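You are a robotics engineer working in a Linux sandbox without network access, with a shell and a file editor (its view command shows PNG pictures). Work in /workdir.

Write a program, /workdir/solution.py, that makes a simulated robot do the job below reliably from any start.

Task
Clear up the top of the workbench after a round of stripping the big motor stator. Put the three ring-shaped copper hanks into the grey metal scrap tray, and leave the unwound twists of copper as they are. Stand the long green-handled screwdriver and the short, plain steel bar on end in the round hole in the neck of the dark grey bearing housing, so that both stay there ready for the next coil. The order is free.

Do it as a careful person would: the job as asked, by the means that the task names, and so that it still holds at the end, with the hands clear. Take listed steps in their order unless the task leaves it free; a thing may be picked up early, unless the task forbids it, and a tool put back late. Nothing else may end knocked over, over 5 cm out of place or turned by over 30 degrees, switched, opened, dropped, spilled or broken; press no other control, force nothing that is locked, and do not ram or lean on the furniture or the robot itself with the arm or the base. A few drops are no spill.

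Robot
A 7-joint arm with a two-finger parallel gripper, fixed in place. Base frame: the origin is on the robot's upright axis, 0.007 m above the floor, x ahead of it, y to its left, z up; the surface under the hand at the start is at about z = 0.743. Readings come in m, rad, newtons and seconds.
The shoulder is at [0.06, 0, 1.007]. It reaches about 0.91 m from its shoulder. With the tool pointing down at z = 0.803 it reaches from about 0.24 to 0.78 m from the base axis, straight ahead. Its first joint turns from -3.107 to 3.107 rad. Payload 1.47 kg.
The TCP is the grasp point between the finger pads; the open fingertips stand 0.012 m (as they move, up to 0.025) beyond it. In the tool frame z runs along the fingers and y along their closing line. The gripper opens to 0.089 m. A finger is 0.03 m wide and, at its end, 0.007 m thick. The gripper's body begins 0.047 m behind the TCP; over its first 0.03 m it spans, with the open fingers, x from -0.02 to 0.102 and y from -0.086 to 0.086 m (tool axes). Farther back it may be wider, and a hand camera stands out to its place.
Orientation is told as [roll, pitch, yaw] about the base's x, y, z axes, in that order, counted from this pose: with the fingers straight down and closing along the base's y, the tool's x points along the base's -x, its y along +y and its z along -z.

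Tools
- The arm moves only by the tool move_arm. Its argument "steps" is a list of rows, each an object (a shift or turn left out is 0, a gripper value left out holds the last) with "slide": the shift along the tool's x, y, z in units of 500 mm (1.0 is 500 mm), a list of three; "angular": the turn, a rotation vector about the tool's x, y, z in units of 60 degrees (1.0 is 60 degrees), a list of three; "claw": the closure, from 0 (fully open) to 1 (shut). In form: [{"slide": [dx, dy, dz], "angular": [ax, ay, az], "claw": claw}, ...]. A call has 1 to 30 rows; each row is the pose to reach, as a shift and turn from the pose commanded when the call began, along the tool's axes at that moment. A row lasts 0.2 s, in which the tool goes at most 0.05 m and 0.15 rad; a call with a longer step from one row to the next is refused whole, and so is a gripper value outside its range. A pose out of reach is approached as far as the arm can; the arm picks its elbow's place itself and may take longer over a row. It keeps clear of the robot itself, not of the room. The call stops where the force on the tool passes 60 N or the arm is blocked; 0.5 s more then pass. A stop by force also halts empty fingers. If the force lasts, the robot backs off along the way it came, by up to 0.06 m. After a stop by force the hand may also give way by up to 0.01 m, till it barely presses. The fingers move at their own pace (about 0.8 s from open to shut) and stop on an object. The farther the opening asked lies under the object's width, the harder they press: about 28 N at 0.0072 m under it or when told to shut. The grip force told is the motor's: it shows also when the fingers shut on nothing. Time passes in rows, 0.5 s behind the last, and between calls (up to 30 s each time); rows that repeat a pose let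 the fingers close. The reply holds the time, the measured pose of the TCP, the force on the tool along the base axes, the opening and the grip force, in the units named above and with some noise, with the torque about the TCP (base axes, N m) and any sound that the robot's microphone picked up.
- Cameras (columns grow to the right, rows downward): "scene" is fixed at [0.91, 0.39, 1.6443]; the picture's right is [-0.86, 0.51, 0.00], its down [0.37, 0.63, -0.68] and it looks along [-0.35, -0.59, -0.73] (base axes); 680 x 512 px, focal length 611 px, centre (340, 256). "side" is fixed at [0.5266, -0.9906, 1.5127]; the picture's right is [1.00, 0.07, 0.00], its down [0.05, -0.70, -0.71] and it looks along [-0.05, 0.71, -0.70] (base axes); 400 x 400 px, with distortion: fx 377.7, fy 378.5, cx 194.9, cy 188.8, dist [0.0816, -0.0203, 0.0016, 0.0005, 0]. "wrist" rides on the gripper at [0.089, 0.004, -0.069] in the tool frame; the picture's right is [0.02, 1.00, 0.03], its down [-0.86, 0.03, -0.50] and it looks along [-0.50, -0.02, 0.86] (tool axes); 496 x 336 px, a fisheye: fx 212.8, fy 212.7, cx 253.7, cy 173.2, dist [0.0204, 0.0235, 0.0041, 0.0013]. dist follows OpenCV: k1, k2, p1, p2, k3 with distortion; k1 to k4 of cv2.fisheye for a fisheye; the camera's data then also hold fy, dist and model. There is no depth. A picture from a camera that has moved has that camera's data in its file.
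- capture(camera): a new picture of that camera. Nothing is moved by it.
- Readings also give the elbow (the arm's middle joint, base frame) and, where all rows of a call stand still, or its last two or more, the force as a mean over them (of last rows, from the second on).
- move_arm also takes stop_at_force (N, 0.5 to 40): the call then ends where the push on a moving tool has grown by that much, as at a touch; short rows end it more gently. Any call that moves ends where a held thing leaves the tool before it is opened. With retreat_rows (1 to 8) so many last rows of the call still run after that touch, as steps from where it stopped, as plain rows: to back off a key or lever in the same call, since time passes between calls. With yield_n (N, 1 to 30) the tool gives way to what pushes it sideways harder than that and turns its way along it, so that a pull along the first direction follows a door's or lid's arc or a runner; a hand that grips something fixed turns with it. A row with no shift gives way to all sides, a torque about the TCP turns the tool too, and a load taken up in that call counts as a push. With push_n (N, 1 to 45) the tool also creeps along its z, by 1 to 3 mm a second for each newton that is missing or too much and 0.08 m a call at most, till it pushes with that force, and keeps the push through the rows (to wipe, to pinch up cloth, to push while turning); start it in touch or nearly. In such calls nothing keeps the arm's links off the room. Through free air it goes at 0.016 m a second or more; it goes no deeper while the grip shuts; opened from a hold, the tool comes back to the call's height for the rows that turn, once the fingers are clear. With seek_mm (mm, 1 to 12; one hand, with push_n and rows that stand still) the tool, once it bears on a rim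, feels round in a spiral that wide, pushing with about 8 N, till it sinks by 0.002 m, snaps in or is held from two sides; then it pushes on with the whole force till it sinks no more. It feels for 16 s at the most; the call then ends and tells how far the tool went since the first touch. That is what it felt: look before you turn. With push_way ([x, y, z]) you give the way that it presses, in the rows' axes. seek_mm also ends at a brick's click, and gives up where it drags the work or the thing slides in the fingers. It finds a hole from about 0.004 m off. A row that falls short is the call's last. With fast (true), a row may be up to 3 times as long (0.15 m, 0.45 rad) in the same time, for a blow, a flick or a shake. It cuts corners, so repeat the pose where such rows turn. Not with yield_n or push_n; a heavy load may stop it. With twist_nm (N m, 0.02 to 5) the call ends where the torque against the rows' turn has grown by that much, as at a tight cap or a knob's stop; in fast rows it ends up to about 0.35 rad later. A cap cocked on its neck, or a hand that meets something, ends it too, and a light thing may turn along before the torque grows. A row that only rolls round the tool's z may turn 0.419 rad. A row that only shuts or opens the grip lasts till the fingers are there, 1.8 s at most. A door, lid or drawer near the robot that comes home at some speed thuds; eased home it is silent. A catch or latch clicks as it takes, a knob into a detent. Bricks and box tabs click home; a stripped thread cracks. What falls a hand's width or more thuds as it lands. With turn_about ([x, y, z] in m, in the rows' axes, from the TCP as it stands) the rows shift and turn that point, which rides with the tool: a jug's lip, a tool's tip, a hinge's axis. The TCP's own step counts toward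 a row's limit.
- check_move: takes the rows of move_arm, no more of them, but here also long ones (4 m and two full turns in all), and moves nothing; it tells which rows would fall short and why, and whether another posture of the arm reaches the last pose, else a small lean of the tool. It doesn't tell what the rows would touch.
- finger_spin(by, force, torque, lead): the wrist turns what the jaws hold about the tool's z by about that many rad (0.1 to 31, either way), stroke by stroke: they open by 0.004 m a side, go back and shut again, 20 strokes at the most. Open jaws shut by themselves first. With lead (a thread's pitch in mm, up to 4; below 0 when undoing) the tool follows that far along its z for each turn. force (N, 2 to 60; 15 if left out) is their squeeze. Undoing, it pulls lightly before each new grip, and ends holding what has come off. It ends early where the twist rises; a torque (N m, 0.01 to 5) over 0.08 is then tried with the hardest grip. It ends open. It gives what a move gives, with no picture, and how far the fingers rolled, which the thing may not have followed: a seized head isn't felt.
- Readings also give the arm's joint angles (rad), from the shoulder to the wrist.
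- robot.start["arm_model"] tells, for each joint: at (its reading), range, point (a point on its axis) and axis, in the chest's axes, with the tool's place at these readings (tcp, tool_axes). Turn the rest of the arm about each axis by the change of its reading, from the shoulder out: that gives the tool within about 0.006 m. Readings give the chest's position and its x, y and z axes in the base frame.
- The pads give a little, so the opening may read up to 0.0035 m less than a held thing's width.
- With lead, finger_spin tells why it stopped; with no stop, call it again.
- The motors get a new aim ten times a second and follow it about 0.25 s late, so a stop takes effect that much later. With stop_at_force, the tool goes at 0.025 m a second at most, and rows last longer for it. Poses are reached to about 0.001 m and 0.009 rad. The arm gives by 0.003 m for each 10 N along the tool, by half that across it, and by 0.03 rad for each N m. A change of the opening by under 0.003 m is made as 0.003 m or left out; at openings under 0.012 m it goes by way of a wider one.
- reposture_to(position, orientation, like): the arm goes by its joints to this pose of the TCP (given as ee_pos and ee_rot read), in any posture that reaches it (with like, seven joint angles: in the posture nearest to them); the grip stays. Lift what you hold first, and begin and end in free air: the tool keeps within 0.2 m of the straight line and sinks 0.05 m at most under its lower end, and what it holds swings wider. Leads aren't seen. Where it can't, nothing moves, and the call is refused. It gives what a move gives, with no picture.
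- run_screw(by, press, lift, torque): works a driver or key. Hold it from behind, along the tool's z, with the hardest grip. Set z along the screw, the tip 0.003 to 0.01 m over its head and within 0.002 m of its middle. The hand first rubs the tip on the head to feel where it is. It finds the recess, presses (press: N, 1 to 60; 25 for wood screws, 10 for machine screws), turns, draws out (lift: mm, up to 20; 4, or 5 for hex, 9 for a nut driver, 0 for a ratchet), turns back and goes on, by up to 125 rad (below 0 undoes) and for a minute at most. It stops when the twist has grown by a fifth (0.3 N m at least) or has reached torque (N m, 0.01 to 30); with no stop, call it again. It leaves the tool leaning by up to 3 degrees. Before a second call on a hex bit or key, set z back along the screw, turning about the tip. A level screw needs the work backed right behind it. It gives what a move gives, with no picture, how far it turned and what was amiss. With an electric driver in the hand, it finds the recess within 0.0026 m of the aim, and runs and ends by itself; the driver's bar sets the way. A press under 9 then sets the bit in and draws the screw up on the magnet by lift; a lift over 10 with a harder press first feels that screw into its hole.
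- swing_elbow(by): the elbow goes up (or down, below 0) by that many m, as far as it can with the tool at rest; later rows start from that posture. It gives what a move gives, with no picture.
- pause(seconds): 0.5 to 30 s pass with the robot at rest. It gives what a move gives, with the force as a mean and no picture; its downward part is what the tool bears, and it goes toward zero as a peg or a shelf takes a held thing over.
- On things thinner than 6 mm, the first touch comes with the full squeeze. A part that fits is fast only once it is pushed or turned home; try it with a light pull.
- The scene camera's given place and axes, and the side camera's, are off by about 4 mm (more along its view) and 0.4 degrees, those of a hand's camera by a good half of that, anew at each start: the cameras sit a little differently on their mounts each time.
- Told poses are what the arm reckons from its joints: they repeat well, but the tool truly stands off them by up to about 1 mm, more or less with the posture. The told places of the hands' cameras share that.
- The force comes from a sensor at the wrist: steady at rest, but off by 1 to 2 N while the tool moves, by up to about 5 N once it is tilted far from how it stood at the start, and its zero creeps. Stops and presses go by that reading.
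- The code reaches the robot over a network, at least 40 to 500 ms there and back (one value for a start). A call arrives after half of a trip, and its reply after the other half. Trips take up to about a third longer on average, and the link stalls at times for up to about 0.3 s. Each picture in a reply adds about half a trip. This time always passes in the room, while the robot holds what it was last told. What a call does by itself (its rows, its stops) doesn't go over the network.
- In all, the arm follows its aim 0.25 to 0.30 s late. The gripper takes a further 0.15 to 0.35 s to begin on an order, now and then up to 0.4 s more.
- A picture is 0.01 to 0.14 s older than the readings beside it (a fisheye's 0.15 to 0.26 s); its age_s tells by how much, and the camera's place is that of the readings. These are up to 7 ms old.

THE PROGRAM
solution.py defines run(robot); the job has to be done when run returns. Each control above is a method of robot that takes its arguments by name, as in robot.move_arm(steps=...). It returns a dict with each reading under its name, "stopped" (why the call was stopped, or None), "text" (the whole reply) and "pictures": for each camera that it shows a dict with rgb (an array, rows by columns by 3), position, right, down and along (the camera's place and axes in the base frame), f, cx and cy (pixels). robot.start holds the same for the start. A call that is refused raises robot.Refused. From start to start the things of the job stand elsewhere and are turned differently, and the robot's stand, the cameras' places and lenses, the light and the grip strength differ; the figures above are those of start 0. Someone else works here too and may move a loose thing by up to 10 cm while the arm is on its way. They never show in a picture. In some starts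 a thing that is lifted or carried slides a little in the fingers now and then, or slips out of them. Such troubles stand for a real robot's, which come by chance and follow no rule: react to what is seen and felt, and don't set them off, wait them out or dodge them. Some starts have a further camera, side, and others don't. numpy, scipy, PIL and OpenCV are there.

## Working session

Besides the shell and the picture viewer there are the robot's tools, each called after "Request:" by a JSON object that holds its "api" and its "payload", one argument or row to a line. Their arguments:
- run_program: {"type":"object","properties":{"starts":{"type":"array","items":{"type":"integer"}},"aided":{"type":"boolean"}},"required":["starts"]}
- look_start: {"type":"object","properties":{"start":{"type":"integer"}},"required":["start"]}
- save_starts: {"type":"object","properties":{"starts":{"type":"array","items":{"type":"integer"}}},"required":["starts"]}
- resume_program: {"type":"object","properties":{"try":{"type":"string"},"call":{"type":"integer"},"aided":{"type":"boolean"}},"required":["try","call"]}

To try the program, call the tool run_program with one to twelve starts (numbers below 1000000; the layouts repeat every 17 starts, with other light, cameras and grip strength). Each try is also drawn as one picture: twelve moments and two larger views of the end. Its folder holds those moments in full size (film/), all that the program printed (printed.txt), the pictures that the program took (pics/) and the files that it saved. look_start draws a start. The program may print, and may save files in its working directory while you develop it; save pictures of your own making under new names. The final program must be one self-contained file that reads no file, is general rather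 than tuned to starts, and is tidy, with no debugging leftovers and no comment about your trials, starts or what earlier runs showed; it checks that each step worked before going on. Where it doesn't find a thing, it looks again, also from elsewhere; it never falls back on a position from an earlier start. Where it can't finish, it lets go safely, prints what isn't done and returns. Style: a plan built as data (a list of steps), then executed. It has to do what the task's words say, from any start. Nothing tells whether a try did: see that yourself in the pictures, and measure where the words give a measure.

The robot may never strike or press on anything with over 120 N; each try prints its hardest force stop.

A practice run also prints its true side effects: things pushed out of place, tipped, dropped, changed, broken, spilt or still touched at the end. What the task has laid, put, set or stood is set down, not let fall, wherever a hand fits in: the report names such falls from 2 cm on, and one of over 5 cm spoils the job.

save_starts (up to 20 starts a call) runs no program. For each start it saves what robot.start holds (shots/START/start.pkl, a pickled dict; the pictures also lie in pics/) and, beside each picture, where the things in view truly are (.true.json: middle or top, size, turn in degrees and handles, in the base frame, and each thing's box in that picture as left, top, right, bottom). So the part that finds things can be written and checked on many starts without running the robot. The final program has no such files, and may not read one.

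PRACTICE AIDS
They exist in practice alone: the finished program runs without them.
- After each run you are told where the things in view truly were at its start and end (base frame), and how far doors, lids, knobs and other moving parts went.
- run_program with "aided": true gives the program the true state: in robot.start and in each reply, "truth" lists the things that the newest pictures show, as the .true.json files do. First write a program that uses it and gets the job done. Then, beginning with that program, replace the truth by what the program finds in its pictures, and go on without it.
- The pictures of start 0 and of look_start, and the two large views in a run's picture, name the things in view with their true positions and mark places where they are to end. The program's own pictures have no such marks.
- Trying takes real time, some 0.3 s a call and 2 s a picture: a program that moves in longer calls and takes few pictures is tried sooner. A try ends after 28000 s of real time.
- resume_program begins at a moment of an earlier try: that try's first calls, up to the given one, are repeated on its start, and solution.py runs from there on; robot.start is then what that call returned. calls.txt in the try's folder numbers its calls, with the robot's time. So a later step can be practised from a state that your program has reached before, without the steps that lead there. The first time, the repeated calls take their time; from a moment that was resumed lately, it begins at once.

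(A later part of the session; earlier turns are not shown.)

```bash
cd /workdir/dev; cat m0_head.py m3_arm.py m8_plan.py; cat dbg.py ed.py build.sh
```

```text
"""Clear the workbench: copper hanks into the scrap tray, screwdriver and bar into the housing's bore."""
from collections import defaultdict, deque
from contextlib import suppress
from dataclasses import dataclass, field, replace
from itertools import product
from typing import Callable

import cv2
import numpy as np
from scipy.interpolate import interp1d
from scipy.ndimage import binary_opening, grey_closing
from scipy.spatial import cKDTree
from scipy.spatial.transform import Rotation, Slerp

UP = np.array([0.0, 0.0, 1.0])


# ---------------------------------------------------------------- geometry

def unit(v):
    return v / np.maximum(np.linalg.norm(v, axis=-1, keepdims=True), 1e-9)


def turn(rotvec):
    return Rotation.from_rotvec(rotvec).as_matrix()


def heading(angle):
    return np.stack([np.cos(angle), np.sin(angle), np.zeros_like(angle)], axis=-1)


def bearing(v):
    return np.arctan2(v[..., 1], v[..., 0])


def angle_between(rot_a, rot_b):
    return Rotation.from_matrix(rot_a.T @ rot_b).magnitude()


def wrap(angle):
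    return (angle + np.pi) % (2 * np.pi) - np.pi


class Trouble(Exception):
    """A step went otherwise than planned."""


class NoWay(Trouble):
    """No safe pose or route was found."""


class Missing(Trouble):
    """A thing wasn't found lying anywhere."""


class Arm:
    """Moves the tool and keeps track of its commanded pose and of its grip."""

    def __init__(self, robot):
        self.robot, self.kinematics = robot, Kinematics(robot.start)
        self.reading = robot.start
        self.pos, self.rot = self.measured()
        self.least_width = None

    @property
    def gripping(self):
        return self.least_width is not None

    @property
    def joints(self):
        return np.array(self.reading["joint angles"])

    @property
    def width(self):
        return self.reading["width"]

    def measured(self):
        rot = Rotation.from_euler("xyz", self.reading["ee_rot"]).as_matrix() @ TOOL_AT_ZERO
        return np.array(self.reading["ee_pos"]), rot

    def note(self, reading):
        """Take in a reply; returns whether the tool has reached its commanded pose."""
        self.reading = reading
        pos, rot = self.measured()
        off, askew = np.linalg.norm(pos - self.pos), angle_between(rot, self.rot)
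        if reading["stopped"] or off > 0.006 or not self.gripping:
            self.pos = pos
        if askew > 0.025:
            self.rot = rot
        if self.gripping and self.width < self.least_width:
            self.least_width = None
            raise Trouble("it has left the fingers")
        return off < 0.01 and askew < 0.04

    def follow(self, positions, rotations, force=None):
        """Go through the poses, a row each. With a force, stop at a touch and tell whether there was one."""
        guard = {"stop_at_force": force} if force else {}
        for first in range(0, len(positions), 30):
            poses = list(zip(positions[first:first + 30], rotations[first:first + 30]))
            rows = [{"slide": ((pos - self.pos) @ self.rot / 0.5).tolist(),
                     "angular": (Rotation.from_matrix(self.rot.T @ rot).as_rotvec() / np.radians(60)).tolist()}
                    for pos, rot in poses]
            reading = self.robot.move_arm(steps=rows, **guard)
            self.pos, self.rot = poses[-1]
            reached = self.note(reading)
            if reading["stopped"] and force:
                return True
            if reading["stopped"]:
                raise Trouble(reading["stopped"])
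            if not reached:
                raise NoWay("the arm fell short of its pose")
        return False

    def shift(self, way, pace=0.015, force=None):
        """Go straight by pace metres a row."""
        count = int(np.linalg.norm(way) / pace) + 1
        return self.follow(np.linspace(self.pos, self.pos + way, count + 1)[1:], [self.rot] * count, force)

    def lower(self, depth, beyond, force, up=UP):
        """Sink to a surface expected at a depth, slowly over the last stretch; returns how much higher it stopped."""
        level = self.pos @ up - depth
        if not self.shift(-up * max(depth - 0.008, 0), 0.004, force):
            self.shift(up * (level - beyond - self.pos @ up), 0.0015, force)
        return self.pos @ up - level

    def pivot(self, point, rotvec, force):
        """Turn slowly about a point until something is touched."""
        turns = turn(np.linspace(np.zeros(3), rotvec, int(np.linalg.norm(rotvec) / 0.012) + 2)[1:])
        return self.follow(point + turns @ (self.pos - point), turns @ self.rot, force)

    def glide(self, postures, pos, rot):
        """Follow the tool's track along a row of postures, easing in and out, and end exactly at a pose."""
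        track, turns = self.kinematics.forward(postures)[:2]
        share = np.linspace(0, 1, len(postures))[:, None]
        track = track + (1 - share) * (self.pos - track[0]) + share * (pos - track[-1])
        first, last = Rotation.from_matrix([self.rot @ turns[0].T, rot @ turns[-1].T]).as_rotvec()
        turns = Rotation.from_matrix(turn((1 - share) * first + share * last) @ turns)
        pace, turning = (0.025, 0.09) if self.gripping else (0.04, 0.13)
        rows = np.maximum(np.linalg.norm(np.diff(track, axis=0), axis=1) / pace,
                          (turns[1:] * turns[:-1].inv()).magnitude() / turning)
        clock = np.cumsum(np.r_[0, rows + 1e-6])
        count = int(clock[-1]) + 4
        speed = np.minimum(np.minimum(np.arange(1, count + 1), np.arange(count, 0, -1)), 4)
        times = np.cumsum(speed) / speed.sum() * clock[-1]
        self.follow(interp1d(clock, track, axis=0)(times), Slerp(clock, turns)(times).as_matrix())

    def raise_elbow(self):
        self.note(self.robot.swing_elbow(by=0.2))

    def open_to(self, width):
        self.least_width = None
        self.note(self.robot.move_arm(steps=[{"claw": 1 - width / FULL_OPENING}] * 2))

    def picture(self, camera):
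        self.note(self.robot.pause(seconds=0.5))
        return self.robot.capture(camera=camera)["pictures"][camera]


# ---------------------------------------------------------------- choosing poses and routes

NOTHING = np.zeros((0, 4))
HOVER = 0.06
ENTRY_HEIGHT = RIM_HEIGHT + 0.025
LEAN = 0.22
SLANT = 0.2
DUCK = 0.012
RETREAT = 0.09


def over(value, limit):
    return np.maximum(value - limit, 0)


@dataclass
class Grasps:
    """Tool poses in a thing's own frame, with a cost each."""
    pos: np.ndarray
    rot: np.ndarray
    cost: np.ndarray

    def __getitem__(self, index):
        return Grasps(self.pos[index], self.rot[index], self.cost[index])

    def tool(self, pos, rot):
        """The tool poses when the thing is at the given poses."""
        return pos + (rot @ self.pos[..., None])[..., 0], rot @ self.rot


def pinches(sites, tilts, leans, opening):
    """Grasps from above at sites (x, y, direction of the wall or rod, cost), with the fingertips just off the bench.

    Tilts turn the tool about its closing line and leans about the wall or rod; both are (angle, cost).
    """
    tip = fingertip(opening)
    corners = np.array(list(product((-0.015, 0.015), (-opening / 2 - 0.007, opening / 2 + 0.007), (tip,))))
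    either_way = [sorted({(sign * angle, cost) for angle, cost in turns for sign in (1, -1)}) for turns in (tilts, leans)]
    x, y, way, cost, flip, tilt, tilt_cost, lean, lean_cost = np.array(
        [np.hstack(choice) for choice in product(sites, (0, np.pi), *either_way)]).T
    rot = Rotation.from_euler("ZXY", np.column_stack([way + flip, lean, tilt])).as_matrix() @ TOOL_AT_ZERO
    pos = np.column_stack([x, y, 0 * x]) - rot[:, :, 2] * (tip - 0.007)
    pos[:, 2] = 0.001 - (rot[:, 2] @ corners.T).min(1)
    return Grasps(pos, rot, cost + tilt_cost + lean_cost)


def grasps_on(thing):
    """A hank's weight has the least leverage at the middle of a long side, and upright fingers reach the deepest."""
    if thing.shape is HANK:
        points, normals = oval(*HANK_AXES * thing.size, 0, 12)
        sites = np.column_stack([points[:, :2], bearing(normals) + np.pi / 2, 5 * (np.abs(normals[:, 0]) > 0.1)])
        tilts, leans = [(0, 0), (0.1, 0.2), (0.2, 0.7), (0.35, 7), (0.6, 10)], [(0, 0), (0.1, 2)]
    elif thing.shape is DRIVER:
        sites = [(COLLAR_X + 0.035 + x, 0, 0, 60 * x) for x in (0, 0.01, 0.025, 0.04, 0.07)]
        tilts, leans = [(0, 0), (0.12, 0.3), (0.24, 1.5), (0.4, 4)], [(0, 0), (0.1, 0.3), (0.2, 0.9), (0.3, 2.5)]
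    else:
        sites = [(x, 0, 0, 300 * x * x) for x in np.linspace(-0.06, 0.06, 9)]
        tilts, leans = [(0, 0), (0.12, 0.1), (0.24, 0.5), (0.36, 1.5), (0.5, 3)], [(0, 0), (0.08, 1)]
    return pinches(sites, tilts, leans, HANDLING[thing.shape].opening)


class Planner:
    def __init__(self, arm, world):
        self.arm, self.world, self.kinematics = arm, world, arm.kinematics

    def body(self, postures, width, load=NOTHING):
        """Spheres round the arm, the hand and its load."""
        pos, rot, points, axes = self.kinematics.forward(postures)
        return np.concatenate([link_spheres(points, axes), placed(np.vstack([hand_spheres(width), load]), pos, rot)], 1)

    def strain(self, q):
        """The cost of postures near a joint's end, a stretched or folded elbow or a straight wrist."""
        margin = np.minimum(q - self.kinematics.low, self.kinematics.high - q)
        return (6 * (over(0.5, margin) ** 2).sum(1) + 6 * over(0.8, q[:, 3]) ** 2 + 6 * over(q[:, 3], 2.5) ** 2
                + 12 * over(0.7, q[:, 5]) ** 2 + 12 * over(-0.3, q[:, 1]) ** 2)

    def rate(self, stations, width, load=NOTHING, but=None):
        """Cost and first posture of many manoeuvres, each passing one pose of every station (positions, rotations)."""
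        postures, strain, gap, trespass = [], 0, np.inf, 0
        for pos, rot in stations:
            q, reached = self.kinematics.solve(pos, rot, postures[-1] if postures else None)
            postures.append(q)
            spheres = self.body(q, width, load)
            heights = self.world.heights(spheres)
            bulk = heights[:, spheres[0, :, 3] > 0.016].min(1)
            gap = np.minimum(gap, np.minimum(self.world.gap(spheres, but), bulk - 0.015))
            possible = reached & (q[:, 3] > 0.6) & (q[:, 5] > 0.2) & (heights.min(1) > -0.007)
            strain = np.maximum(strain, np.where(possible, self.strain(q), np.inf))
            trespass = np.maximum(trespass, self.world.trespass(spheres))
        crowding = np.where(gap < -0.006, np.inf, 40 * over(0.025, gap) + 400 * over(0.006, gap))
        return strain + crowding + 15 * over(trespass, 0.01) + 40 * over(trespass, 0.06), postures[0]

    def effort(self, start, end):
        return 0.25 * np.linalg.norm(end - start, axis=-1)

    def cheapest(self, costs, rate):
        """Index and posture of the best choice; rate prices a batch of indices on top of their own costs."""
        order, best = np.argsort(costs)[:4000], (np.inf, None, None)
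        for batch in np.array_split(order, len(order) // 400 + 1):
            if not len(batch) or costs[batch[0]] > best[0] - 0.8:
                break
            extra, postures = rate(batch)
            pick = (costs[batch] + extra).argmin()
            best = min(best, (costs[batch[pick]] + extra[pick], batch[pick], postures[pick]), key=lambda b: b[0])
        if best[1] is None:
            raise NoWay("no free pose is in reach")
        return best[1:]

    def route(self, goal, load):
        """Postures that take the tool to the goal, as near to a straight line as clears everything."""
        random, t = np.random.default_rng(0), np.linspace(0, 1, 37)[:, None]
        direct = self.arm.joints + t * (goal - self.arm.joints)
        blend = 13.5 * t * (1 - t) * np.hstack([2 / 3 - t, t - 1 / 3])
        track, turns = self.kinematics.forward(direct[::12])[:2]
        thirds = np.linspace(track[0], track[-1], 4)[1:3]

        def curves(detours):
            rot = turn(4 * detours[..., 3:].reshape(-1, 3)) @ np.tile(turns[1:3], (len(detours), 1, 1))
            seeds = np.tile(direct[[12, 24]], (len(detours), 1))
            knots = self.kinematics.solve((thirds + detours[..., :3]).reshape(-1, 3), rot, seeds)[0]
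            return direct + blend @ (knots - seeds).reshape(-1, 2, 7)

        def margins(postures):
            q = postures.reshape(-1, 7)
            spheres = self.body(q, self.arm.width, load)
            found = [self.world.gap(spheres) - 0.02, self.world.heights(spheres).min(1) - 0.055,
                     0.03 - self.world.trespass(spheres), 0.01 * (1 - self.strain(q))]
            return np.stack(found, -1).reshape(*postures.shape[:-1], -1)

        allowed = np.minimum(margins(direct[[0, -1]]).min(0), 0)
        detours = np.zeros((1, 2, 6))
        for spread in (0.04, 0.07, 0.04, 0.02, 0.1, 0.05, 0.02, 0.1, 0.05, 0.02, 0.01):
            postures = curves(detours)
            lack = over(allowed, margins(postures))
            best = (30 * (lack.max(1) + 2 * lack.mean(1)).sum(1) + np.linalg.norm(detours, axis=(1, 2))).argmin()
            if lack[best].max() < 0.004:
                break
            changes = spread * random.normal(size=(50, 2, 6)) * (random.random((50, 2, 6)) < 0.4)
            changes[:5] = np.multiply.outer((0, 0.015, 0.03, 0.06, 0.1), [np.eye(6)[2]])
            changes[5] = np.pad(track[1:3] - thirds, ((0, 0), (0, 3))) - detours[best]
            detours = detours[best] + changes
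        if lack[best].max() > 0.012:
            raise NoWay("no free route was found")
        return postures[best]

    def viewpoint(self, mount, target, distance, best_slant, load, used):
        """A tool pose that shows the target to the wrist camera, away from the places already used."""
        place, axes = mount
        sight = unit(axes[2] - 0.25 * axes[1])
        inward = bearing(self.world.shoulder - target)
        slant, side, back, roll = np.array(list(product(
            (0.01, 0.2, 0.4, 0.6, 0.8), (0, -1, 1), (1, 1.25, 1.6), np.arange(10) * np.pi / 5))).T
        ray = -(heading(inward + side) * np.sin(slant)[:, None] + UP * np.cos(slant)[:, None])
        level = Rotation.align_vectors([-UP, heading(inward)], [sight, unit(np.cross(sight, axes[0]))])[0].as_matrix()
        rot = turn(unit(np.cross(-UP, ray)) * slant[:, None]) @ turn(np.outer(roll, UP)) @ level
        eye = target - ray * distance * back[:, None]
        pos = eye - rot @ place
        cost = 4 * (slant - best_slant) ** 2 + 20 * over(best_slant - 0.1, slant) + 3 * (back - 1)
        cost += sum(25 * over(0.14, np.linalg.norm(eye - u, axis=1)) for u in used)

        def rate(i):
            extra, q = self.rate([(pos[i], rot[i])], self.arm.width, load)
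            spheres = self.body(q, self.arm.width, load)
            safe = (self.world.trespass(spheres) < 0.03) & (self.world.gap(spheres) > 0.025)
            return np.where(safe, extra + self.effort(self.arm.joints, q), np.inf), q

        index, posture = self.cheapest(cost, rate)
        return pos[index], rot[index], posture

    def picks(self, thing, grasps, opening, view):
        """The grasps that can be made where the thing lies in a view, priced, and the postures above them."""
        pos, rot = grasps.tool(thing.pos, thing.rot)
        stations = [(pos + thing.up * rise, rot) for rise in (HOVER, HOVER / 2, 0)]
        cost, postures = self.rate(stations, opening, jaw_spheres(opening), but=thing)
        hand = placed(np.vstack([hand_spheres(opening), jaw_spheres(opening)]), pos, rot)
        gap = (cKDTree(stray_copper(view, thing)).query(hand[..., :3], distance_upper_bound=0.05)[0] - hand[..., 3]).min(1)
        cost += 40 * over(0.015, gap) + 400 * over(0.004, gap)
        usable = np.isfinite(cost)
        return replace(grasps, cost=grasps.cost + cost)[usable], postures[usable]

    def transfer(self, grasps, postures, goals, opening):
        """The best pair of a grasp and a goal, and the posture in which that goal is approached."""
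        g, k = np.indices((len(grasps.cost), len(goals.cost))).reshape(2, -1)
        pos, rot = grasps[g].tool(goals.pos[k], goals.rot[k])
        stretch = np.linalg.norm(pos - 0.247 * rot[:, :, 2] - self.world.shoulder, axis=1)
        hint = 60 * over(stretch, 0.7) + 2000 * over(stretch, 0.725) + 6 * over(rot[:, 2, 2], 0)

        def rate(i):
            cost, q = self.rate(goals.stations(pos[i], rot[i]), opening)
            return cost + self.effort(postures[g[i]], q), q

        index, posture = self.cheapest(grasps.cost[g] + goals.cost[k] + hint, rate)
        return g[index], pos[index], rot[index], posture


@dataclass
class Goals:
    """Poses of a carried thing just above where it is to go, and the tool poses that follow from there."""
    pos: np.ndarray
    rot: np.ndarray
    cost: np.ndarray
    stations: Callable


def tray_goals(world, hank, still_to_come):
    """Places on the tray's floor that keep off its walls and off other hanks, and leave the near side to those to come.

    To reach farther, a hank may be set down a little aslant, its near edge first.
    """
    tray, ways = world.one(TRAY), np.arange(24) * np.pi / 12
    long, short = HANK_AXES * hank.size + HANK_WALL / 2

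    def extent(angle):
        return np.hypot(long * np.cos(angle), short * np.sin(angle))

    def crowding(pos_a, yaw_a, pos_b, yaw_b):
        reach_a, reach_b = extent(ways - yaw_a[:, None]), extent(ways - yaw_b[:, None])
        gap = ((pos_a[:, None] - pos_b) @ heading(ways).T - reach_a[:, None] - reach_b).max(2)
        return 60 * over(0.014, gap) + np.minimum(600 * over(0.006, gap), 8)

    x, y, yaw = np.array(list(product(np.linspace(-1, 1, 11), np.linspace(-1, 1, 5), np.arange(6) * np.pi / 6))).T
    room = TRAY_HALF * tray.size - 0.02 - np.column_stack([extent(yaw), extent(yaw - np.pi / 2)])
    pos, yaw = tray.pos + (np.column_stack([x, y]) * room) @ tray.rot.T[:2], yaw + tray.yaw
    outward = (pos - world.shoulder) * [1, 1, 0]
    cost = 30000 * over(np.linalg.norm(outward, axis=1), 0.76) ** 3
    for other in world.all(HANK):
        cost += crowding(pos, yaw, other.pos[None], np.array([other.yaw]))[:, 0] * (other is not hank)
    between = crowding(pos, yaw, pos, yaw)
    second = between + cost
    if still_to_come == 1:
        cost = cost + second.min(1)
    elif still_to_come > 1:
        cost = cost + [(row[:, None] + row + between).min() for row in second]
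    cost -= 4 * still_to_come * (pos - tray.pos) @ unit(tray.pos - world.middle)
    place, flip, aslant = np.array(list(product(np.argsort(cost)[:200], (0, 1), (0, 1)))).T
    rot = turn(SLANT * aslant[:, None] * unit(np.cross(outward[place], UP))) @ turn(np.outer(yaw[place] + np.pi * flip, UP))
    sunk, rise = world.heights(placed(hank.body, pos[place], rot)).min(1), (TRAY_HEIGHT + 0.03) * UP
    return Goals(pos[place] - np.outer(sunk, UP) + rise, rot, cost[place] + 1.5 * aslant,
                 lambda at, rot: [(at, rot), (at - rise, rot)])


def bench_goals(thing):
    """Places on the bench at or near where a thing was taken from."""
    x, y = np.array(list(product((0, -0.03, 0.03), repeat=2))).T
    return Goals(thing.pos + np.column_stack([x, y, HOVER + 0 * x]), np.tile(thing.rot, (len(x), 1, 1)),
                 100 * np.hypot(x, y), lambda at, rot: [(at, rot), (at - HOVER * UP, rot)])


def bore_goals(world, rod):
    """The rod on end over the bore, facing every way: the screwdriver blade down, the bar either way up.

    The screwdriver will lean away from the hand, and had better not do so into the arm's way to the bar.
    """
    bore, length = world.one(HOUSING).pos, HANDLING[rod.shape].length
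    way, pitch = np.array(list(product(np.arange(24) * np.pi / 12, (1,) if rod.shape is DRIVER else (1, -1)))).T
    rot = Rotation.from_euler("ZY", np.column_stack([way, pitch * np.pi / 2])).as_matrix()
    pos = bore + (ENTRY_HEIGHT + length / 2) * UP - LYING_TIP_HEIGHT * rot[:, :, 2]
    cost = 0 * way
    for bar in world.all(BAR) if rod.shape is DRIVER else ():
        arm_line = cKDTree(np.linspace(world.shoulder, bar.pos, 30)[:, :2])
        cost += 30 * over(0.18, arm_line.query((bore - 0.1 * rot[:, :, 2])[:, :2])[0])

    def stations(at, tool):
        ahead = unit(tool[:, :, 2] * [1, 1, 0])
        down = at - (ENTRY_HEIGHT - LEDGE_HEIGHT * (rod.shape is BAR)) * UP
        lean = turn(np.cross(UP, ahead) * LEAN * (rod.shape is DRIVER))
        rest = bore + (lean @ (down - bore)[..., None])[..., 0] - DUCK * (rod.shape is DRIVER) * UP
        return [(at, tool), (down, tool), (down - RETREAT * ahead, tool), (rest, lean @ tool)]

    return Goals(pos, rot, cost, stations)


# ---- development logging (not part of the final program)
import pickle, time, functools
np.set_printoptions(precision=3, suppress=True, linewidth=200)
LOG = open('log.txt', 'w'); PICS = []; G = {}
def log(*a): print('%6.1f %5.1f' % (G['job'].arm.reading['time_s'] if 'job' in G else 0, time.process_time()), *a, file=LOG, flush=True)
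def brief(x):
    if isinstance(x, Thing): return '<%s %s %.0f %s %.2f>' % (x.shape.name, x.pos, np.degrees(x.yaw), x.size, x.score) + ('' if x.up[2] == 1 else str(x.up))
    if isinstance(x, Shape): return x.name
    if isinstance(x, (list, tuple)): return '[' + ' '.join(map(brief, x[:4])) + ']'
    if isinstance(x, np.ndarray): return str(x) if x.size < 8 else '..'
    if isinstance(x, (float, np.floating)): return '%.4f' % x
    if isinstance(x, (int, bool, str, np.bool_, np.integer)) or x is None: return str(x)
    return '.'
def traced(cls, *names):
    for name in names:
        def make(f, name=name):
            @functools.wraps(f)
            def g(self, *a, **k):
                try: r = f(self, *a, **k)
                except Exception as e: log(name, brief(a), 'RAISED', repr(e)); raise
                log(name, brief(a), '->', brief(r), *(['tip', self.tip, self.arm.reading['ft_force']] if cls is Probe else [])); return r
            return g
        setattr(cls, name, make(getattr(cls, name)))
traced(Job, 'sightings', 'confirm', 'take', 'put_back', 'next_hank'); traced(Probe, 'sound', 'sidle'); traced(Arm, 'lower', 'pivot', 'raise_elbow')
_init = Job.__init__
def _i(self, robot): _init(self, robot); G['job'] = self
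Job.__init__ = _i
_travel = Job.travel
def _t(self, pos, rot, posture):
    _travel(self, pos, rot, posture); log('travel', pos, 'z', rot[:, 2], 'q', posture, 'dq %.2f' % np.abs(posture - self.arm.joints).max())
Job.travel = _t
_open = Arm.open_to
def _o(self, w): _open(self, w); log('open_to', w, self.width, self.reading['ft_force'], self.reading.get('sound') or '')
Arm.open_to = _o
_pic = Arm.picture
def _p(self, camera):
    p = _pic(self, camera); j = G['job']; truth = G.get('truth') or []
    PICS.append(dict(cam=camera, pic=p, o={x: self.reading[x] for x in ('ee_pos', 'ee_rot', 'width')}, load=j.load, truth=truth, top=j.world.top, step=G.get('step'),
                     things=[(t.shape.name, t.pos, t.yaw, t.size) for t in j.world.things]))
    log('PICTURE', len(PICS) - 1, camera); return p
Arm.picture = _p
_follow = Arm.follow
TRACK = []
def _f(self, positions, rotations, force=None):
    j = G['job']; TRACK.append((np.array(positions), np.array(rotations), self.width, j.load, force, G.get('step'), self.reading['time_s'], self.joints, angle_between(self.measured()[1], self.rot)))
    if FAULT and self.gripping and G.get('carrying') and RND.random() < FAULT.get(j.held.shape.name, 0) and G.setdefault('faults', 0) < FAULT.get('max', 3) and G.get('faulted') != G['step']:
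        n = int(RND.uniform(*FAULT['range']) * len(positions)) + 1
        if 'wall' in FAULT:
            tray = j.world.one(TRAY); mid = np.array([p - R @ j.grasp.rot.T @ j.grasp.pos for p, R in zip(positions, rotations)])
            d = (np.abs((mid - tray.pos) @ tray.rot)[:, :2] - TRAY_HALF * tray.size).max(1); want = RND.uniform(*FAULT['wall'])
            n = int(np.argmax(d < want + 0.012)) + 1 if (d < want + 0.012).any() else 0
        if n:
            _follow(self, positions[:n], rotations[:n]); G['faults'] += 1; G['faulted'] = G['step']
            log('!! INJECTED', n, len(positions), self.pos, *(['%.3f' % d[n - 1]] if 'wall' in FAULT else [])); self.open_to(0.07); self.open_to(0); raise Trouble('injected slip')
    try: return _follow(self, positions, rotations, force)
    except NoWay: log('!! SHORT', positions[-1], self.measured()[0], self.joints, self.reading['text'][:400].replace('\n', ' | ')); raise
Arm.follow = _f
_carry = Job.carry
def _c(self, goals):
    G['carrying'] = True
    try: _carry(self, goals)
    finally: G['carrying'] = False
Job.carry = _c
FAULT = {}; RND = np.random.default_rng()
_sr = standing_rod
def standing_rod(shape, *a):
    r = _sr(shape, *a); d = unit(r[1][-1, :3] - r[1][0, :3]); log('standing', shape.name, '%.2f' % r[0], 'way %.0f lean %.0f' % (np.degrees(bearing(d)), np.degrees(np.arccos(d[2])))); return r
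_ex = execute
def execute(job, step, *a):
    G['step'] = step.aim; log('==== STEP', step.aim); r = _ex(job, step, *a); log('==== END', r); return r
_run = run
def run(robot):
    class Spy:
        def __getattr__(s, n): return getattr(robot, n)
        def capture(s, **k):
            o = robot.capture(**k); G['truth'] = o.get('truth'); return o
        def move_arm(s, **k):
            o = robot.move_arm(**k)
            if o.get('sound') or (o['stopped'] and 'as was asked' not in o['stopped']): log('!!', o.get('sound'), o['stopped'])
            if 'leant' in o['text']: log('!! LEANT', [s for s in o['text'].split('\n') if 'leant' in s]); print('LEANT', o['time_s'])
            return o
    spy = Spy()
    if not robot.start.get('pictures'):
        print('resumed', list(robot.start))
        spy.start = dict(robot.start); spy.start.update(robot.pause(seconds=1))
        spy.start['pictures'] = {c: robot.capture(camera=c)['pictures'][c] for c in ('scene', 'wrist')}
    try: _run(spy)
    finally: pickle.dump(TRACK, open('track.pkl', 'wb')); pickle.dump(PICS, open('log.pkl', 'wb')); print('t=%.0f pics=%d cpu=%.0f top=%.4f' % (G['job'].arm.reading['time_s'], len(PICS), time.process_time(), G['job'].world.top))
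def sub(f,a,b):
    f='/workdir/dev/'+f; s=open(f).read(); assert s.count(a)==1,(f,a,s.count(a)); open(f,'w').write(s.replace(a,b))
def between(f,a,b,new):
    f='/workdir/dev/'+f; s=open(f).read(); assert s.count(a)==1,(f,a,s.count(a)); i=s.index(a); j=s.index(b,i+len(a)) if b else len(s); open(f,'w').write(s[:i]+new+s[j:])
cd /workdir/dev
cat m0_head.py m1_kin.py m2_body.py m3_arm.py m4_cam.py m5_shapes.py m6_find.py m7_world.py m8_plan.py m8b_probe.py m9_job.py m9z_run.py "$@" > ../solution.py
python -m pyflakes ../solution.py 2>/dev/null; python -m py_compile ../solution.py
```

```bash
cd /workdir/dev; cat m1_kin.py m2_body.py m4_cam.py m5_shapes.py m7_world.py
```

```text
# ---------------------------------------------------------------- arm

TOOL_AT_ZERO = np.diag([-1.0, 1.0, -1.0])
FULL_OPENING = 0.0889


class Kinematics:
    """Forward and inverse kinematics for many postures at once."""

    def __init__(self, start):
        model, chest, axes = start["arm_model"], np.array(start["chest position"]), np.array(start["chest axes"])
        self.axis = unit(np.array(model["axis"]) @ axes)
        self.point = np.array(model["point"]) @ axes + chest
        self.tcp = np.array(model["tcp"]) @ axes + chest
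        self.tool = (np.array(model["tool_axes"]) @ axes).T
        self.at = np.array(model["at"])
        self.low, self.high = np.array(model["range"]).T
        self.shoulder = self.point[0]

    def forward(self, q):
        """Tool positions, tool rotations, joint points and joint axes."""
        rot, shift = np.tile(np.eye(3), (len(q), 1, 1)), np.zeros((len(q), 3))
        points, axes = [], []
        for j in range(7):
            points.append(rot @ self.point[j] + shift)
            axes.append(rot @ self.axis[j])
            rot = rot @ turn(np.outer(q[:, j] - self.at[j], self.axis[j]))
            shift = points[j] - rot @ self.point[j]
        return rot @ self.tcp + shift, rot @ self.tool, np.stack(points, 1), np.stack(axes, 1)

    def solve(self, pos, rot, seed=None):
        """Postures for the poses, elbow up unless seeded, and which of them reach."""
        if seed is None:
            seed = np.tile([0.0, 0.4, 0.0, 1.7, 0.0, 1.2, 0.0], (len(pos), 1))
            seed[:, 0] = bearing(pos - 0.25 * rot[:, :, 2] - self.shoulder)
            local = self.forward(seed)[1].transpose(0, 2, 1) @ rot
            seed[:, 6] = np.arctan2(local[:, 1, 0] - local[:, 0, 1], local[:, 0, 0] + local[:, 1, 1])
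        q = np.array(np.broadcast_to(seed, (len(pos), 7)))
        freedom = np.array([1, 1, 0.1, 1, 1, 1, 1])
        for _ in range(20):
            now_pos, now_rot, points, axes = self.forward(q)
            error = np.hstack([pos - now_pos, 0.3 * Rotation.from_matrix(rot @ now_rot.transpose(0, 2, 1)).as_rotvec()])
            jac = np.concatenate([np.cross(axes, now_pos[:, None] - points), 0.3 * axes], axis=2) * freedom[:, None]
            step = (jac @ np.linalg.solve(jac.transpose(0, 2, 1) @ jac + 1e-4 * np.eye(6), error[..., None]))[..., 0]
            q += freedom * step / np.maximum(1, np.abs(step).max(1, keepdims=True) / 0.3)
            q[:, 6] = wrap(q[:, 6])
            q[:, :6] = np.clip(q[:, :6], self.low[:6], self.high[:6])
        return q, (np.linalg.norm(error, axis=1) < 0.001) & (np.minimum(q - self.low, self.high - q).min(1) > 0.12)


def fingertip(width):
    """How far the fingertips stand beyond the TCP at an opening."""
    return np.sqrt(0.055 ** 2 - (width / 2 - 0.009) ** 2) - 0.030


def hand_spheres(width):
    """Rows of (x, y, z, radius) in the tool frame that enclose the gripper and its camera."""
    half, tip = width / 2, fingertip(width)
    side = [(x, half + r - 0.002, tip - back, r) for x in (-0.01, 0, 0.01)
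            for back, r in ((0.005, 0.006), (0.016, 0.008), (0.030, 0.010), (0.045, 0.012))]
    side += [(0, half + 0.018, -0.034, 0.017), (0, 0.036 + 0.78 * half, -0.044, 0.017), (0, 0.045, -0.062, 0.018)]
    side += [(0.004, 0.024, z, 0.033) for z in (-0.075, -0.105, -0.135)] + [(0.089, 0.012, -0.086, 0.024)]
    middle = [(-0.040, 0, -0.102, 0.027), (0.058, 0, -0.112, 0.018)]
    middle += [(0, 0, z, 0.047) for z in (-0.165, -0.205, -0.245, -0.28)]
    return np.vstack([side, np.array(side) * [1, -1, 1, 1], middle])


def link_spheres(points, axes):
    """Spheres round the upper arm and the forearm, whose ends bulge to one side, for many postures."""
    elbow, wrist = points[:, 3], points[:, 5]
    forearm = np.linspace(wrist - 0.24 * axes[:, 4], wrist, 5)
    centres = [points[:, 1] + 0.2 * axes[:, 2], elbow + 0.04 * axes[:, 3], *forearm,
               *np.linspace(elbow, forearm[0], 3) - 0.05 * axes[:, 3], *forearm[3:] - 0.04 * axes[:, 5]]
    return np.pad(np.stack(centres, 1), ((0, 0), (0, 0), (0, 1)), constant_values=0.052)


def jaw_spheres(width):
    """The room between the fingers, where nothing but the thing to be taken may be."""
    return np.array([(0, y, z, 0.012) for y in np.linspace(-0.3, 0.3, 5) * width for z in (0.012, -0.008, -0.028)])


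def placed(spheres, pos, rot):
    """Spheres of a moving frame in the base frame, for one pose or for many."""
    centres = spheres[:, :3] @ np.swapaxes(rot, -1, -2) + pos[..., None, :]
    return np.concatenate([centres, np.broadcast_to(spheres[:, 3:], centres.shape[:-1] + (1,))], axis=-1)


# ---------------------------------------------------------------- pictures

class View:
    """One picture as log brightness, redness and yellowness, with its camera's geometry."""

    def __init__(self, picture, hidden_by):
        self.position = np.array(picture["position"])
        self.axes = np.array([picture["right"], picture["down"], picture["along"]])
        self.focal = np.array([picture["f"], picture.get("fy", picture["f"])])
        self.centre = np.array([picture["cx"], picture["cy"]]) - 0.5
        self.dist = list(picture.get("dist", [0.0] * 5))
        self.fisheye = picture.get("model") == "fisheye"
        rgb = np.asarray(picture["rgb"], np.float32)
        red, green, blue = np.moveaxis(np.log(cv2.GaussianBlur(rgb, (0, 0), 0.6) + 12), 2, 0)
        self.image = np.dstack([(red + green + blue) / 3, red - green, green - blue])
        self.hide(hidden_by)

    def hide(self, spheres):
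        """Blank what lies behind the spheres."""
        hidden = np.zeros(self.image.shape[:2], np.uint8)
        for *point, radius in spheres:
            distance = np.linalg.norm(point - self.position)
            if distance > 2 * radius:
                size = self.focal[0] * np.arcsin(radius / distance) * 1.15 + 2
                cv2.circle(hidden, [int(c) for c in self.project(np.array(point))], int(size), 1, -1)
        self.image[hidden > 0] = np.nan

    def project(self, points):
        x, y, z = np.moveaxis((points - self.position) @ self.axes.T, -1, 0)
        off = np.hypot(x, y) + 1e-9
        angle = np.arctan2(off, z)
        if self.fisheye:
            scale, limit = angle * np.polyval([*self.dist[::-1], 1], angle ** 2) / off, 1.12
        else:
            depth = np.maximum(z, 1e-3)
            scale, limit = np.polyval([self.dist[1], self.dist[0], 1], (off / depth) ** 2) / depth, 0.8
        pixels = np.stack([x * scale, y * scale], axis=-1) * self.focal + self.centre
        return np.where((angle < limit)[..., None], pixels, -9999.0)

    def sample(self, points):
        """The three channels at a two-dimensional array of points, NaN where they aren't seen."""
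        return cv2.remap(self.image, self.project(points).astype(np.float32), None, cv2.INTER_LINEAR,
                         borderValue=(np.nan,) * 3)


def grid(middle, half, step):
    """A level square of points; columns run along x and rows along y."""
    ticks = np.arange(-half, half + step / 2, step)
    x, y = np.meshgrid(ticks, ticks)
    return middle + np.dstack([x, y, np.zeros_like(x)])


# ---------------------------------------------------------------- the things

HANKS = 3
HANK_AXES, HANK_WALL, HANK_HEIGHT = np.array([0.059, 0.036]), 0.018, 0.022
BAR_LENGTH, BAR_RADIUS = 0.18, 0.0054
DRIVER_LENGTH, SHAFT_RADIUS, HANDLE_RADIUS, COLLAR_X = 0.324, 0.004, 0.015, -0.028
LYING_TIP_HEIGHT = 0.005
BORE_RADIUS, NECK_RADIUS, RIM_HEIGHT, LEDGE_HEIGHT = 0.021, 0.027, 0.072, 0.0155
TRAY_HALF, TRAY_HEIGHT = np.array([0.167, 0.122]), 0.051

BRIGHTER, REDDER, YELLOWER = np.eye(3)


def oval(a, b, z, count):
    """Points of an ellipse and their outward normals."""
    ring = heading(np.arange(count) * 2 * np.pi / count)
    return ring * [a, b, 0] + z * UP, unit(ring * [b, a, 0])


def stroke(start, end, count):
    """Points of a straight edge and the normals to its right."""
    return np.linspace(start, end, count), np.tile(unit(np.cross(np.subtract(end, start), UP)), (count, 1))


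def flanks(x0, x1, radius, z0, z1, count):
    """Both long edges of a round piece that lies along x."""
    edges = stroke([x0, -radius, z0], [x1, -radius, z1], count), stroke([x1, radius, z1], [x0, radius, z0], count)
    return [np.vstack(part) for part in zip(*edges)]


def tip_edge(x, radius, z, count):
    """The end of a round piece; it faces along x for a positive radius."""
    return stroke([x, -radius / 2, z], [x, radius / 2, z], count)


def frame_edges(half, z, count):
    corners = np.array([[1, -1, 0], [1, 1, 0], [-1, 1, 0], [-1, -1, 0]]) * [*half, 0] + z * UP
    sides = [stroke(0.97 * a + 0.03 * b, 0.03 * a + 0.97 * b, count) for a, b in zip(corners, np.roll(corners, -1, 0))]
    return [np.vstack(part) for part in zip(*sides)]


def beads(points, radius):
    return np.column_stack([points, np.full(len(points), radius)])


class Shape:
    """How a kind of thing looks from above and what room it takes.

    An edge is (points, normals, contrast): the contrast weighs the channels' difference from inside to outside.
    """

    def __init__(self, name, edges, body, period, stretch, needed, grain=0.004):
        self.name, self.period, self.stretch = name, period, np.array(stretch)
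        self.needed, self.grain = needed, grain
        self.points = np.vstack([edge[0] for edge in edges])
        self.normals = np.vstack([edge[1] for edge in edges])
        self.contrast = np.vstack([np.tile(edge[2], (len(edge[0]), 1)) for edge in edges])
        self.body = np.vstack(body)


def ring_shape(axes, stretch):
    edges = [(*oval(*(axes + HANK_WALL / 2), HANK_HEIGHT / 2, 48), 7 * REDDER),
             (*oval(*(axes - HANK_WALL / 2), HANK_HEIGHT / 2, 40), -7 * REDDER)]
    return Shape("hank", edges, [beads(oval(*axes, HANK_HEIGHT / 2, 28)[0], 0.011)], np.pi, stretch, 0.55)


HANK = ring_shape(HANK_AXES, (0.06, 0.06))
BAR = Shape(
    "steel bar",
    [(*flanks(-0.087, 0.087, BAR_RADIUS, BAR_RADIUS, BAR_RADIUS, 30), -14 * REDDER),
     (*tip_edge(BAR_LENGTH / 2, BAR_RADIUS, BAR_RADIUS, 8), -14 * REDDER),
     (*tip_edge(-BAR_LENGTH / 2, -BAR_RADIUS, BAR_RADIUS, 8), -14 * REDDER)],
    [beads(np.linspace([-0.085, 0, BAR_RADIUS], [0.085, 0, BAR_RADIUS], 18), BAR_RADIUS)], np.pi, (0.03, 0), 0.75)
DRIVER = Shape(
    "screwdriver",
    [(*flanks(-0.145, -0.075, HANDLE_RADIUS, 0.016, 0.014, 14), -4 * REDDER),
     (*flanks(-0.060, -0.033, 0.012, 0.014, 0.013, 6), -4 * REDDER),
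     (*tip_edge(-DRIVER_LENGTH / 2, -HANDLE_RADIUS, 0.017, 6), -4 * REDDER),
     (*tip_edge(COLLAR_X, HANDLE_RADIUS, 0.015, 6), -4 * REDDER),
     (*flanks(-0.02, 0.13, SHAFT_RADIUS, 0.012, 0.006, 20), -14 * REDDER),
     (*tip_edge(DRIVER_LENGTH / 2, SHAFT_RADIUS, 0.005, 4), -14 * REDDER)],
    [beads(np.linspace([-0.148, 0, 0.017], [-0.042, 0, 0.014], 10), HANDLE_RADIUS),
     beads(np.linspace([-0.025, 0, 0.013], [0.157, 0, 0.006], 19), 0.005)], 2 * np.pi, (0.03, 0), 0.65)
HOUSING = Shape(
    "bearing housing",
    [(*oval(BORE_RADIUS, BORE_RADIUS, RIM_HEIGHT, 40), -2 * BRIGHTER),
     (*oval(0.0435, 0.0435, 0.055, 40), 4 * BRIGHTER),
     (*oval(0.068, 0.068, 0.006, 30), -14 * REDDER)],
    [beads(oval(0.024, 0.024, z, 24)[0], 0.003) for z in (0.069, 0.06)]
    + [beads(oval(0.036, 0.036, z, 18)[0], 0.013) for z in (0.044, 0.025)]
    + [beads(oval(0.072, 0.072, 0.006, 30)[0], 0.012)], 0, (0, 0), 0.45)
TRAY = Shape(
    "scrap tray",
    [(*frame_edges(TRAY_HALF + 0.001, TRAY_HEIGHT, 30), -9 * (REDDER + YELLOWER)),
     (*frame_edges(TRAY_HALF - 0.002, TRAY_HEIGHT, 15), -4 * BRIGHTER)],
    [beads(frame_edges(TRAY_HALF, z, 36)[0], 0.005) for z in (0.046, 0.033, 0.02, 0.007)], np.pi, (0.12, 0.12), 0.5, 0.01)
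LEVER = Shape(
    "press lever",
    [(*flanks(-0.07, 0.07, 0.009, 0.172, 0.140, 24), 5 * REDDER),
     (*tip_edge(0.0735, 0.009, 0.139, 8), 5 * REDDER),
     (*tip_edge(-0.0735, -0.009, 0.173, 8), 5 * REDDER)],
    [beads(np.linspace([-0.26, 0, 0.215], [0.082, 0, 0.137], 36), 0.015)]
    + [beads(np.linspace([x, 0.04, 0.03], [x, 0.04, 0.22], 6), 0.05) for x in (-0.19, -0.26)],
    2 * np.pi, (0.04, 0), 0.72)

SURVEY_DISTANCE = 0.39
VIEW_DISTANCE = {HANK: 0.24, BAR: 0.24, DRIVER: 0.27, HOUSING: 0.25, TRAY: 0.37, LEVER: 0.24}


def greener(sides):
    """How much greener a tube is than what lies on either side of it."""
    return np.tanh(-4 * sides @ REDDER).min(0)


def unlike(sides):
    """How much a tube differs from both its sides in the same way; bright steel takes on any colour."""
    both = (sides[0] * sides[1]) @ np.square([4, 12, 12])
    return np.tanh(np.sign(both) * np.sqrt(np.abs(both)))


@dataclass(frozen=True)
class Handling:
    """The opening to take a thing with and the widths of a good grip on it.

    A rod also has a length and a streak (from, to, radius, cue) that shows when it stands, measured from its foot.
    """
    opening: float
    widths: tuple
    length: float = 0.0
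    streak: tuple = ()


HANDLING = {
    HANK: Handling(0.054, (0.012, 0.04)),
    BAR: Handling(0.034, (0.007, 0.014), BAR_LENGTH, (0.08, 0.17, BAR_RADIUS, unlike)),
    DRIVER: Handling(0.034, (0.005, 0.011), DRIVER_LENGTH, (0.2, 0.3, HANDLE_RADIUS, greener)),
}


@dataclass(frozen=True, eq=False)
class Thing:
    """A shape at a place: the middle of its underside, its turn and its size against the usual one."""
    shape: Shape
    pos: np.ndarray
    yaw: float
    size: np.ndarray = field(default_factory=lambda: np.ones(2))
    score: float = 0.0
    tilt: np.ndarray = field(default_factory=lambda: np.eye(3))

    @property
    def rot(self):
        return self.tilt @ turn(self.yaw * UP)

    @property
    def up(self):
        return self.tilt @ UP

    @property
    def body(self):
        return self.shape.body * [*self.size, 1, 1]

    @property
    def spheres(self):
        return placed(self.body, self.pos, self.rot)

    @property
    def outline(self):
        return (self.shape.points * [*self.size, 1]) @ self.rot.T + self.pos

    def distance(self, point):
        return np.linalg.norm((point - self.pos)[:2])

    def seen_in(self, view):
        """The share of its outline that a view takes in."""
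        return np.isfinite(view.sample(self.outline[None])[..., 0]).mean()


# ---------------------------------------------------------------- what is known of the bench

ROUGH_BENCH_HEIGHT = 0.75
TALLEST_CLUTTER = 0.45
SECTORS = 120


class World:
    """The things found so far, and how far out from the shoulder the bench has been seen to be clear."""

    def __init__(self, shoulder):
        self.shoulder, self.top, self.middle = shoulder, ROUGH_BENCH_HEIGHT, None
        self.things, self.standing = [], {}
        self.clear_to = np.full(SECTORS, 0.45)
        self.column = beads(np.linspace(shoulder - 0.3 * UP, shoulder, 8), 0.09)

    def all(self, shape):
        return [thing for thing in self.things if thing.shape is shape]

    def one(self, shape):
        if not self.all(shape):
            raise Trouble(f"the {shape.name} hasn't been found")
        return self.all(shape)[0]

    def forget(self, things):
        self.things = [thing for thing in self.things if thing not in things]

    def enter(self, thing):
        self.forget([old for old in self.all(thing.shape) if thing.shape is not HANK or old.distance(thing.pos) < 0.03])
        self.things.append(thing)
        if thing.shape is not LEVER:
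            inner = replace(thing, size=thing.size * 0.75) if thing.shape is TRAY else thing
            sector, radius = self.polar(inner.spheres)
            for step in (-1, 0, 1):
                np.maximum.at(self.clear_to, (sector + step) % SECTORS, radius)
            self.clear_to = grey_closing(self.clear_to, 9, mode="wrap")

    def in_tray(self, thing):
        return any((np.abs((thing.spheres[:, :3] - tray.pos) @ tray.rot)[:, :2] < TRAY_HALF * tray.size).all()
                   for tray in self.all(TRAY))

    def lean_of(self, rod):
        """The level direction in which a rod leans out of the bore; zero if it isn't there."""
        bore = self.one(HOUSING).pos
        return unit((self.standing.get(rod, bore[None])[:, :3].mean(0) - bore) * [1, 1, 0])

    def room_beside(self, thing):
        """How much room there is along the freer side of a thing, in whole centimetres."""
        sides = thing.pos + 0.02 * UP + np.outer((1, -1), thing.rot[:, 1]) * (thing.body[:, 1].max() + 0.035)
        return round(100 * self.gap(beads(sides, 0)[:, None], thing).max())

    def polar(self, spheres):
        offset = spheres[..., :2] - self.shoulder[:2]
        sector = np.round(bearing(offset) * SECTORS / (2 * np.pi)).astype(int) % SECTORS
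        return sector, np.linalg.norm(offset, axis=-1) + spheres[..., 3]

    def heights(self, spheres):
        return spheres[..., 2] - spheres[..., 3] - self.top

    def trespass(self, spheres):
        """How far each set of spheres pokes into the clutter behind the things of the job."""
        sector, radius = self.polar(spheres)
        return np.minimum(radius - self.clear_to[sector], TALLEST_CLUTTER - self.heights(spheres)).max(-1)

    def gap(self, spheres, but=None):
        """The least distance from each set of spheres to the known things, up to 0.05 m."""
        solids = np.vstack([self.column, *self.standing.values()] + [t.spheres for t in self.things if t is not but])
        gaps = np.full(spheres.shape[:-1], 0.05)
        for radius in np.unique(solids[:, 3]):
            centres, reach = solids[solids[:, 3] == radius, :3], radius + 0.1
            near = ((spheres[..., :3] > centres.min(0) - reach) & (spheres[..., :3] < centres.max(0) + reach)).all(-1)
            distance = cKDTree(centres).query(spheres[near][:, :3], distance_upper_bound=reach)[0]
            gaps[near] = np.minimum(gaps[near], distance - radius - spheres[near][:, 3])
        return gaps.min(-1)
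```

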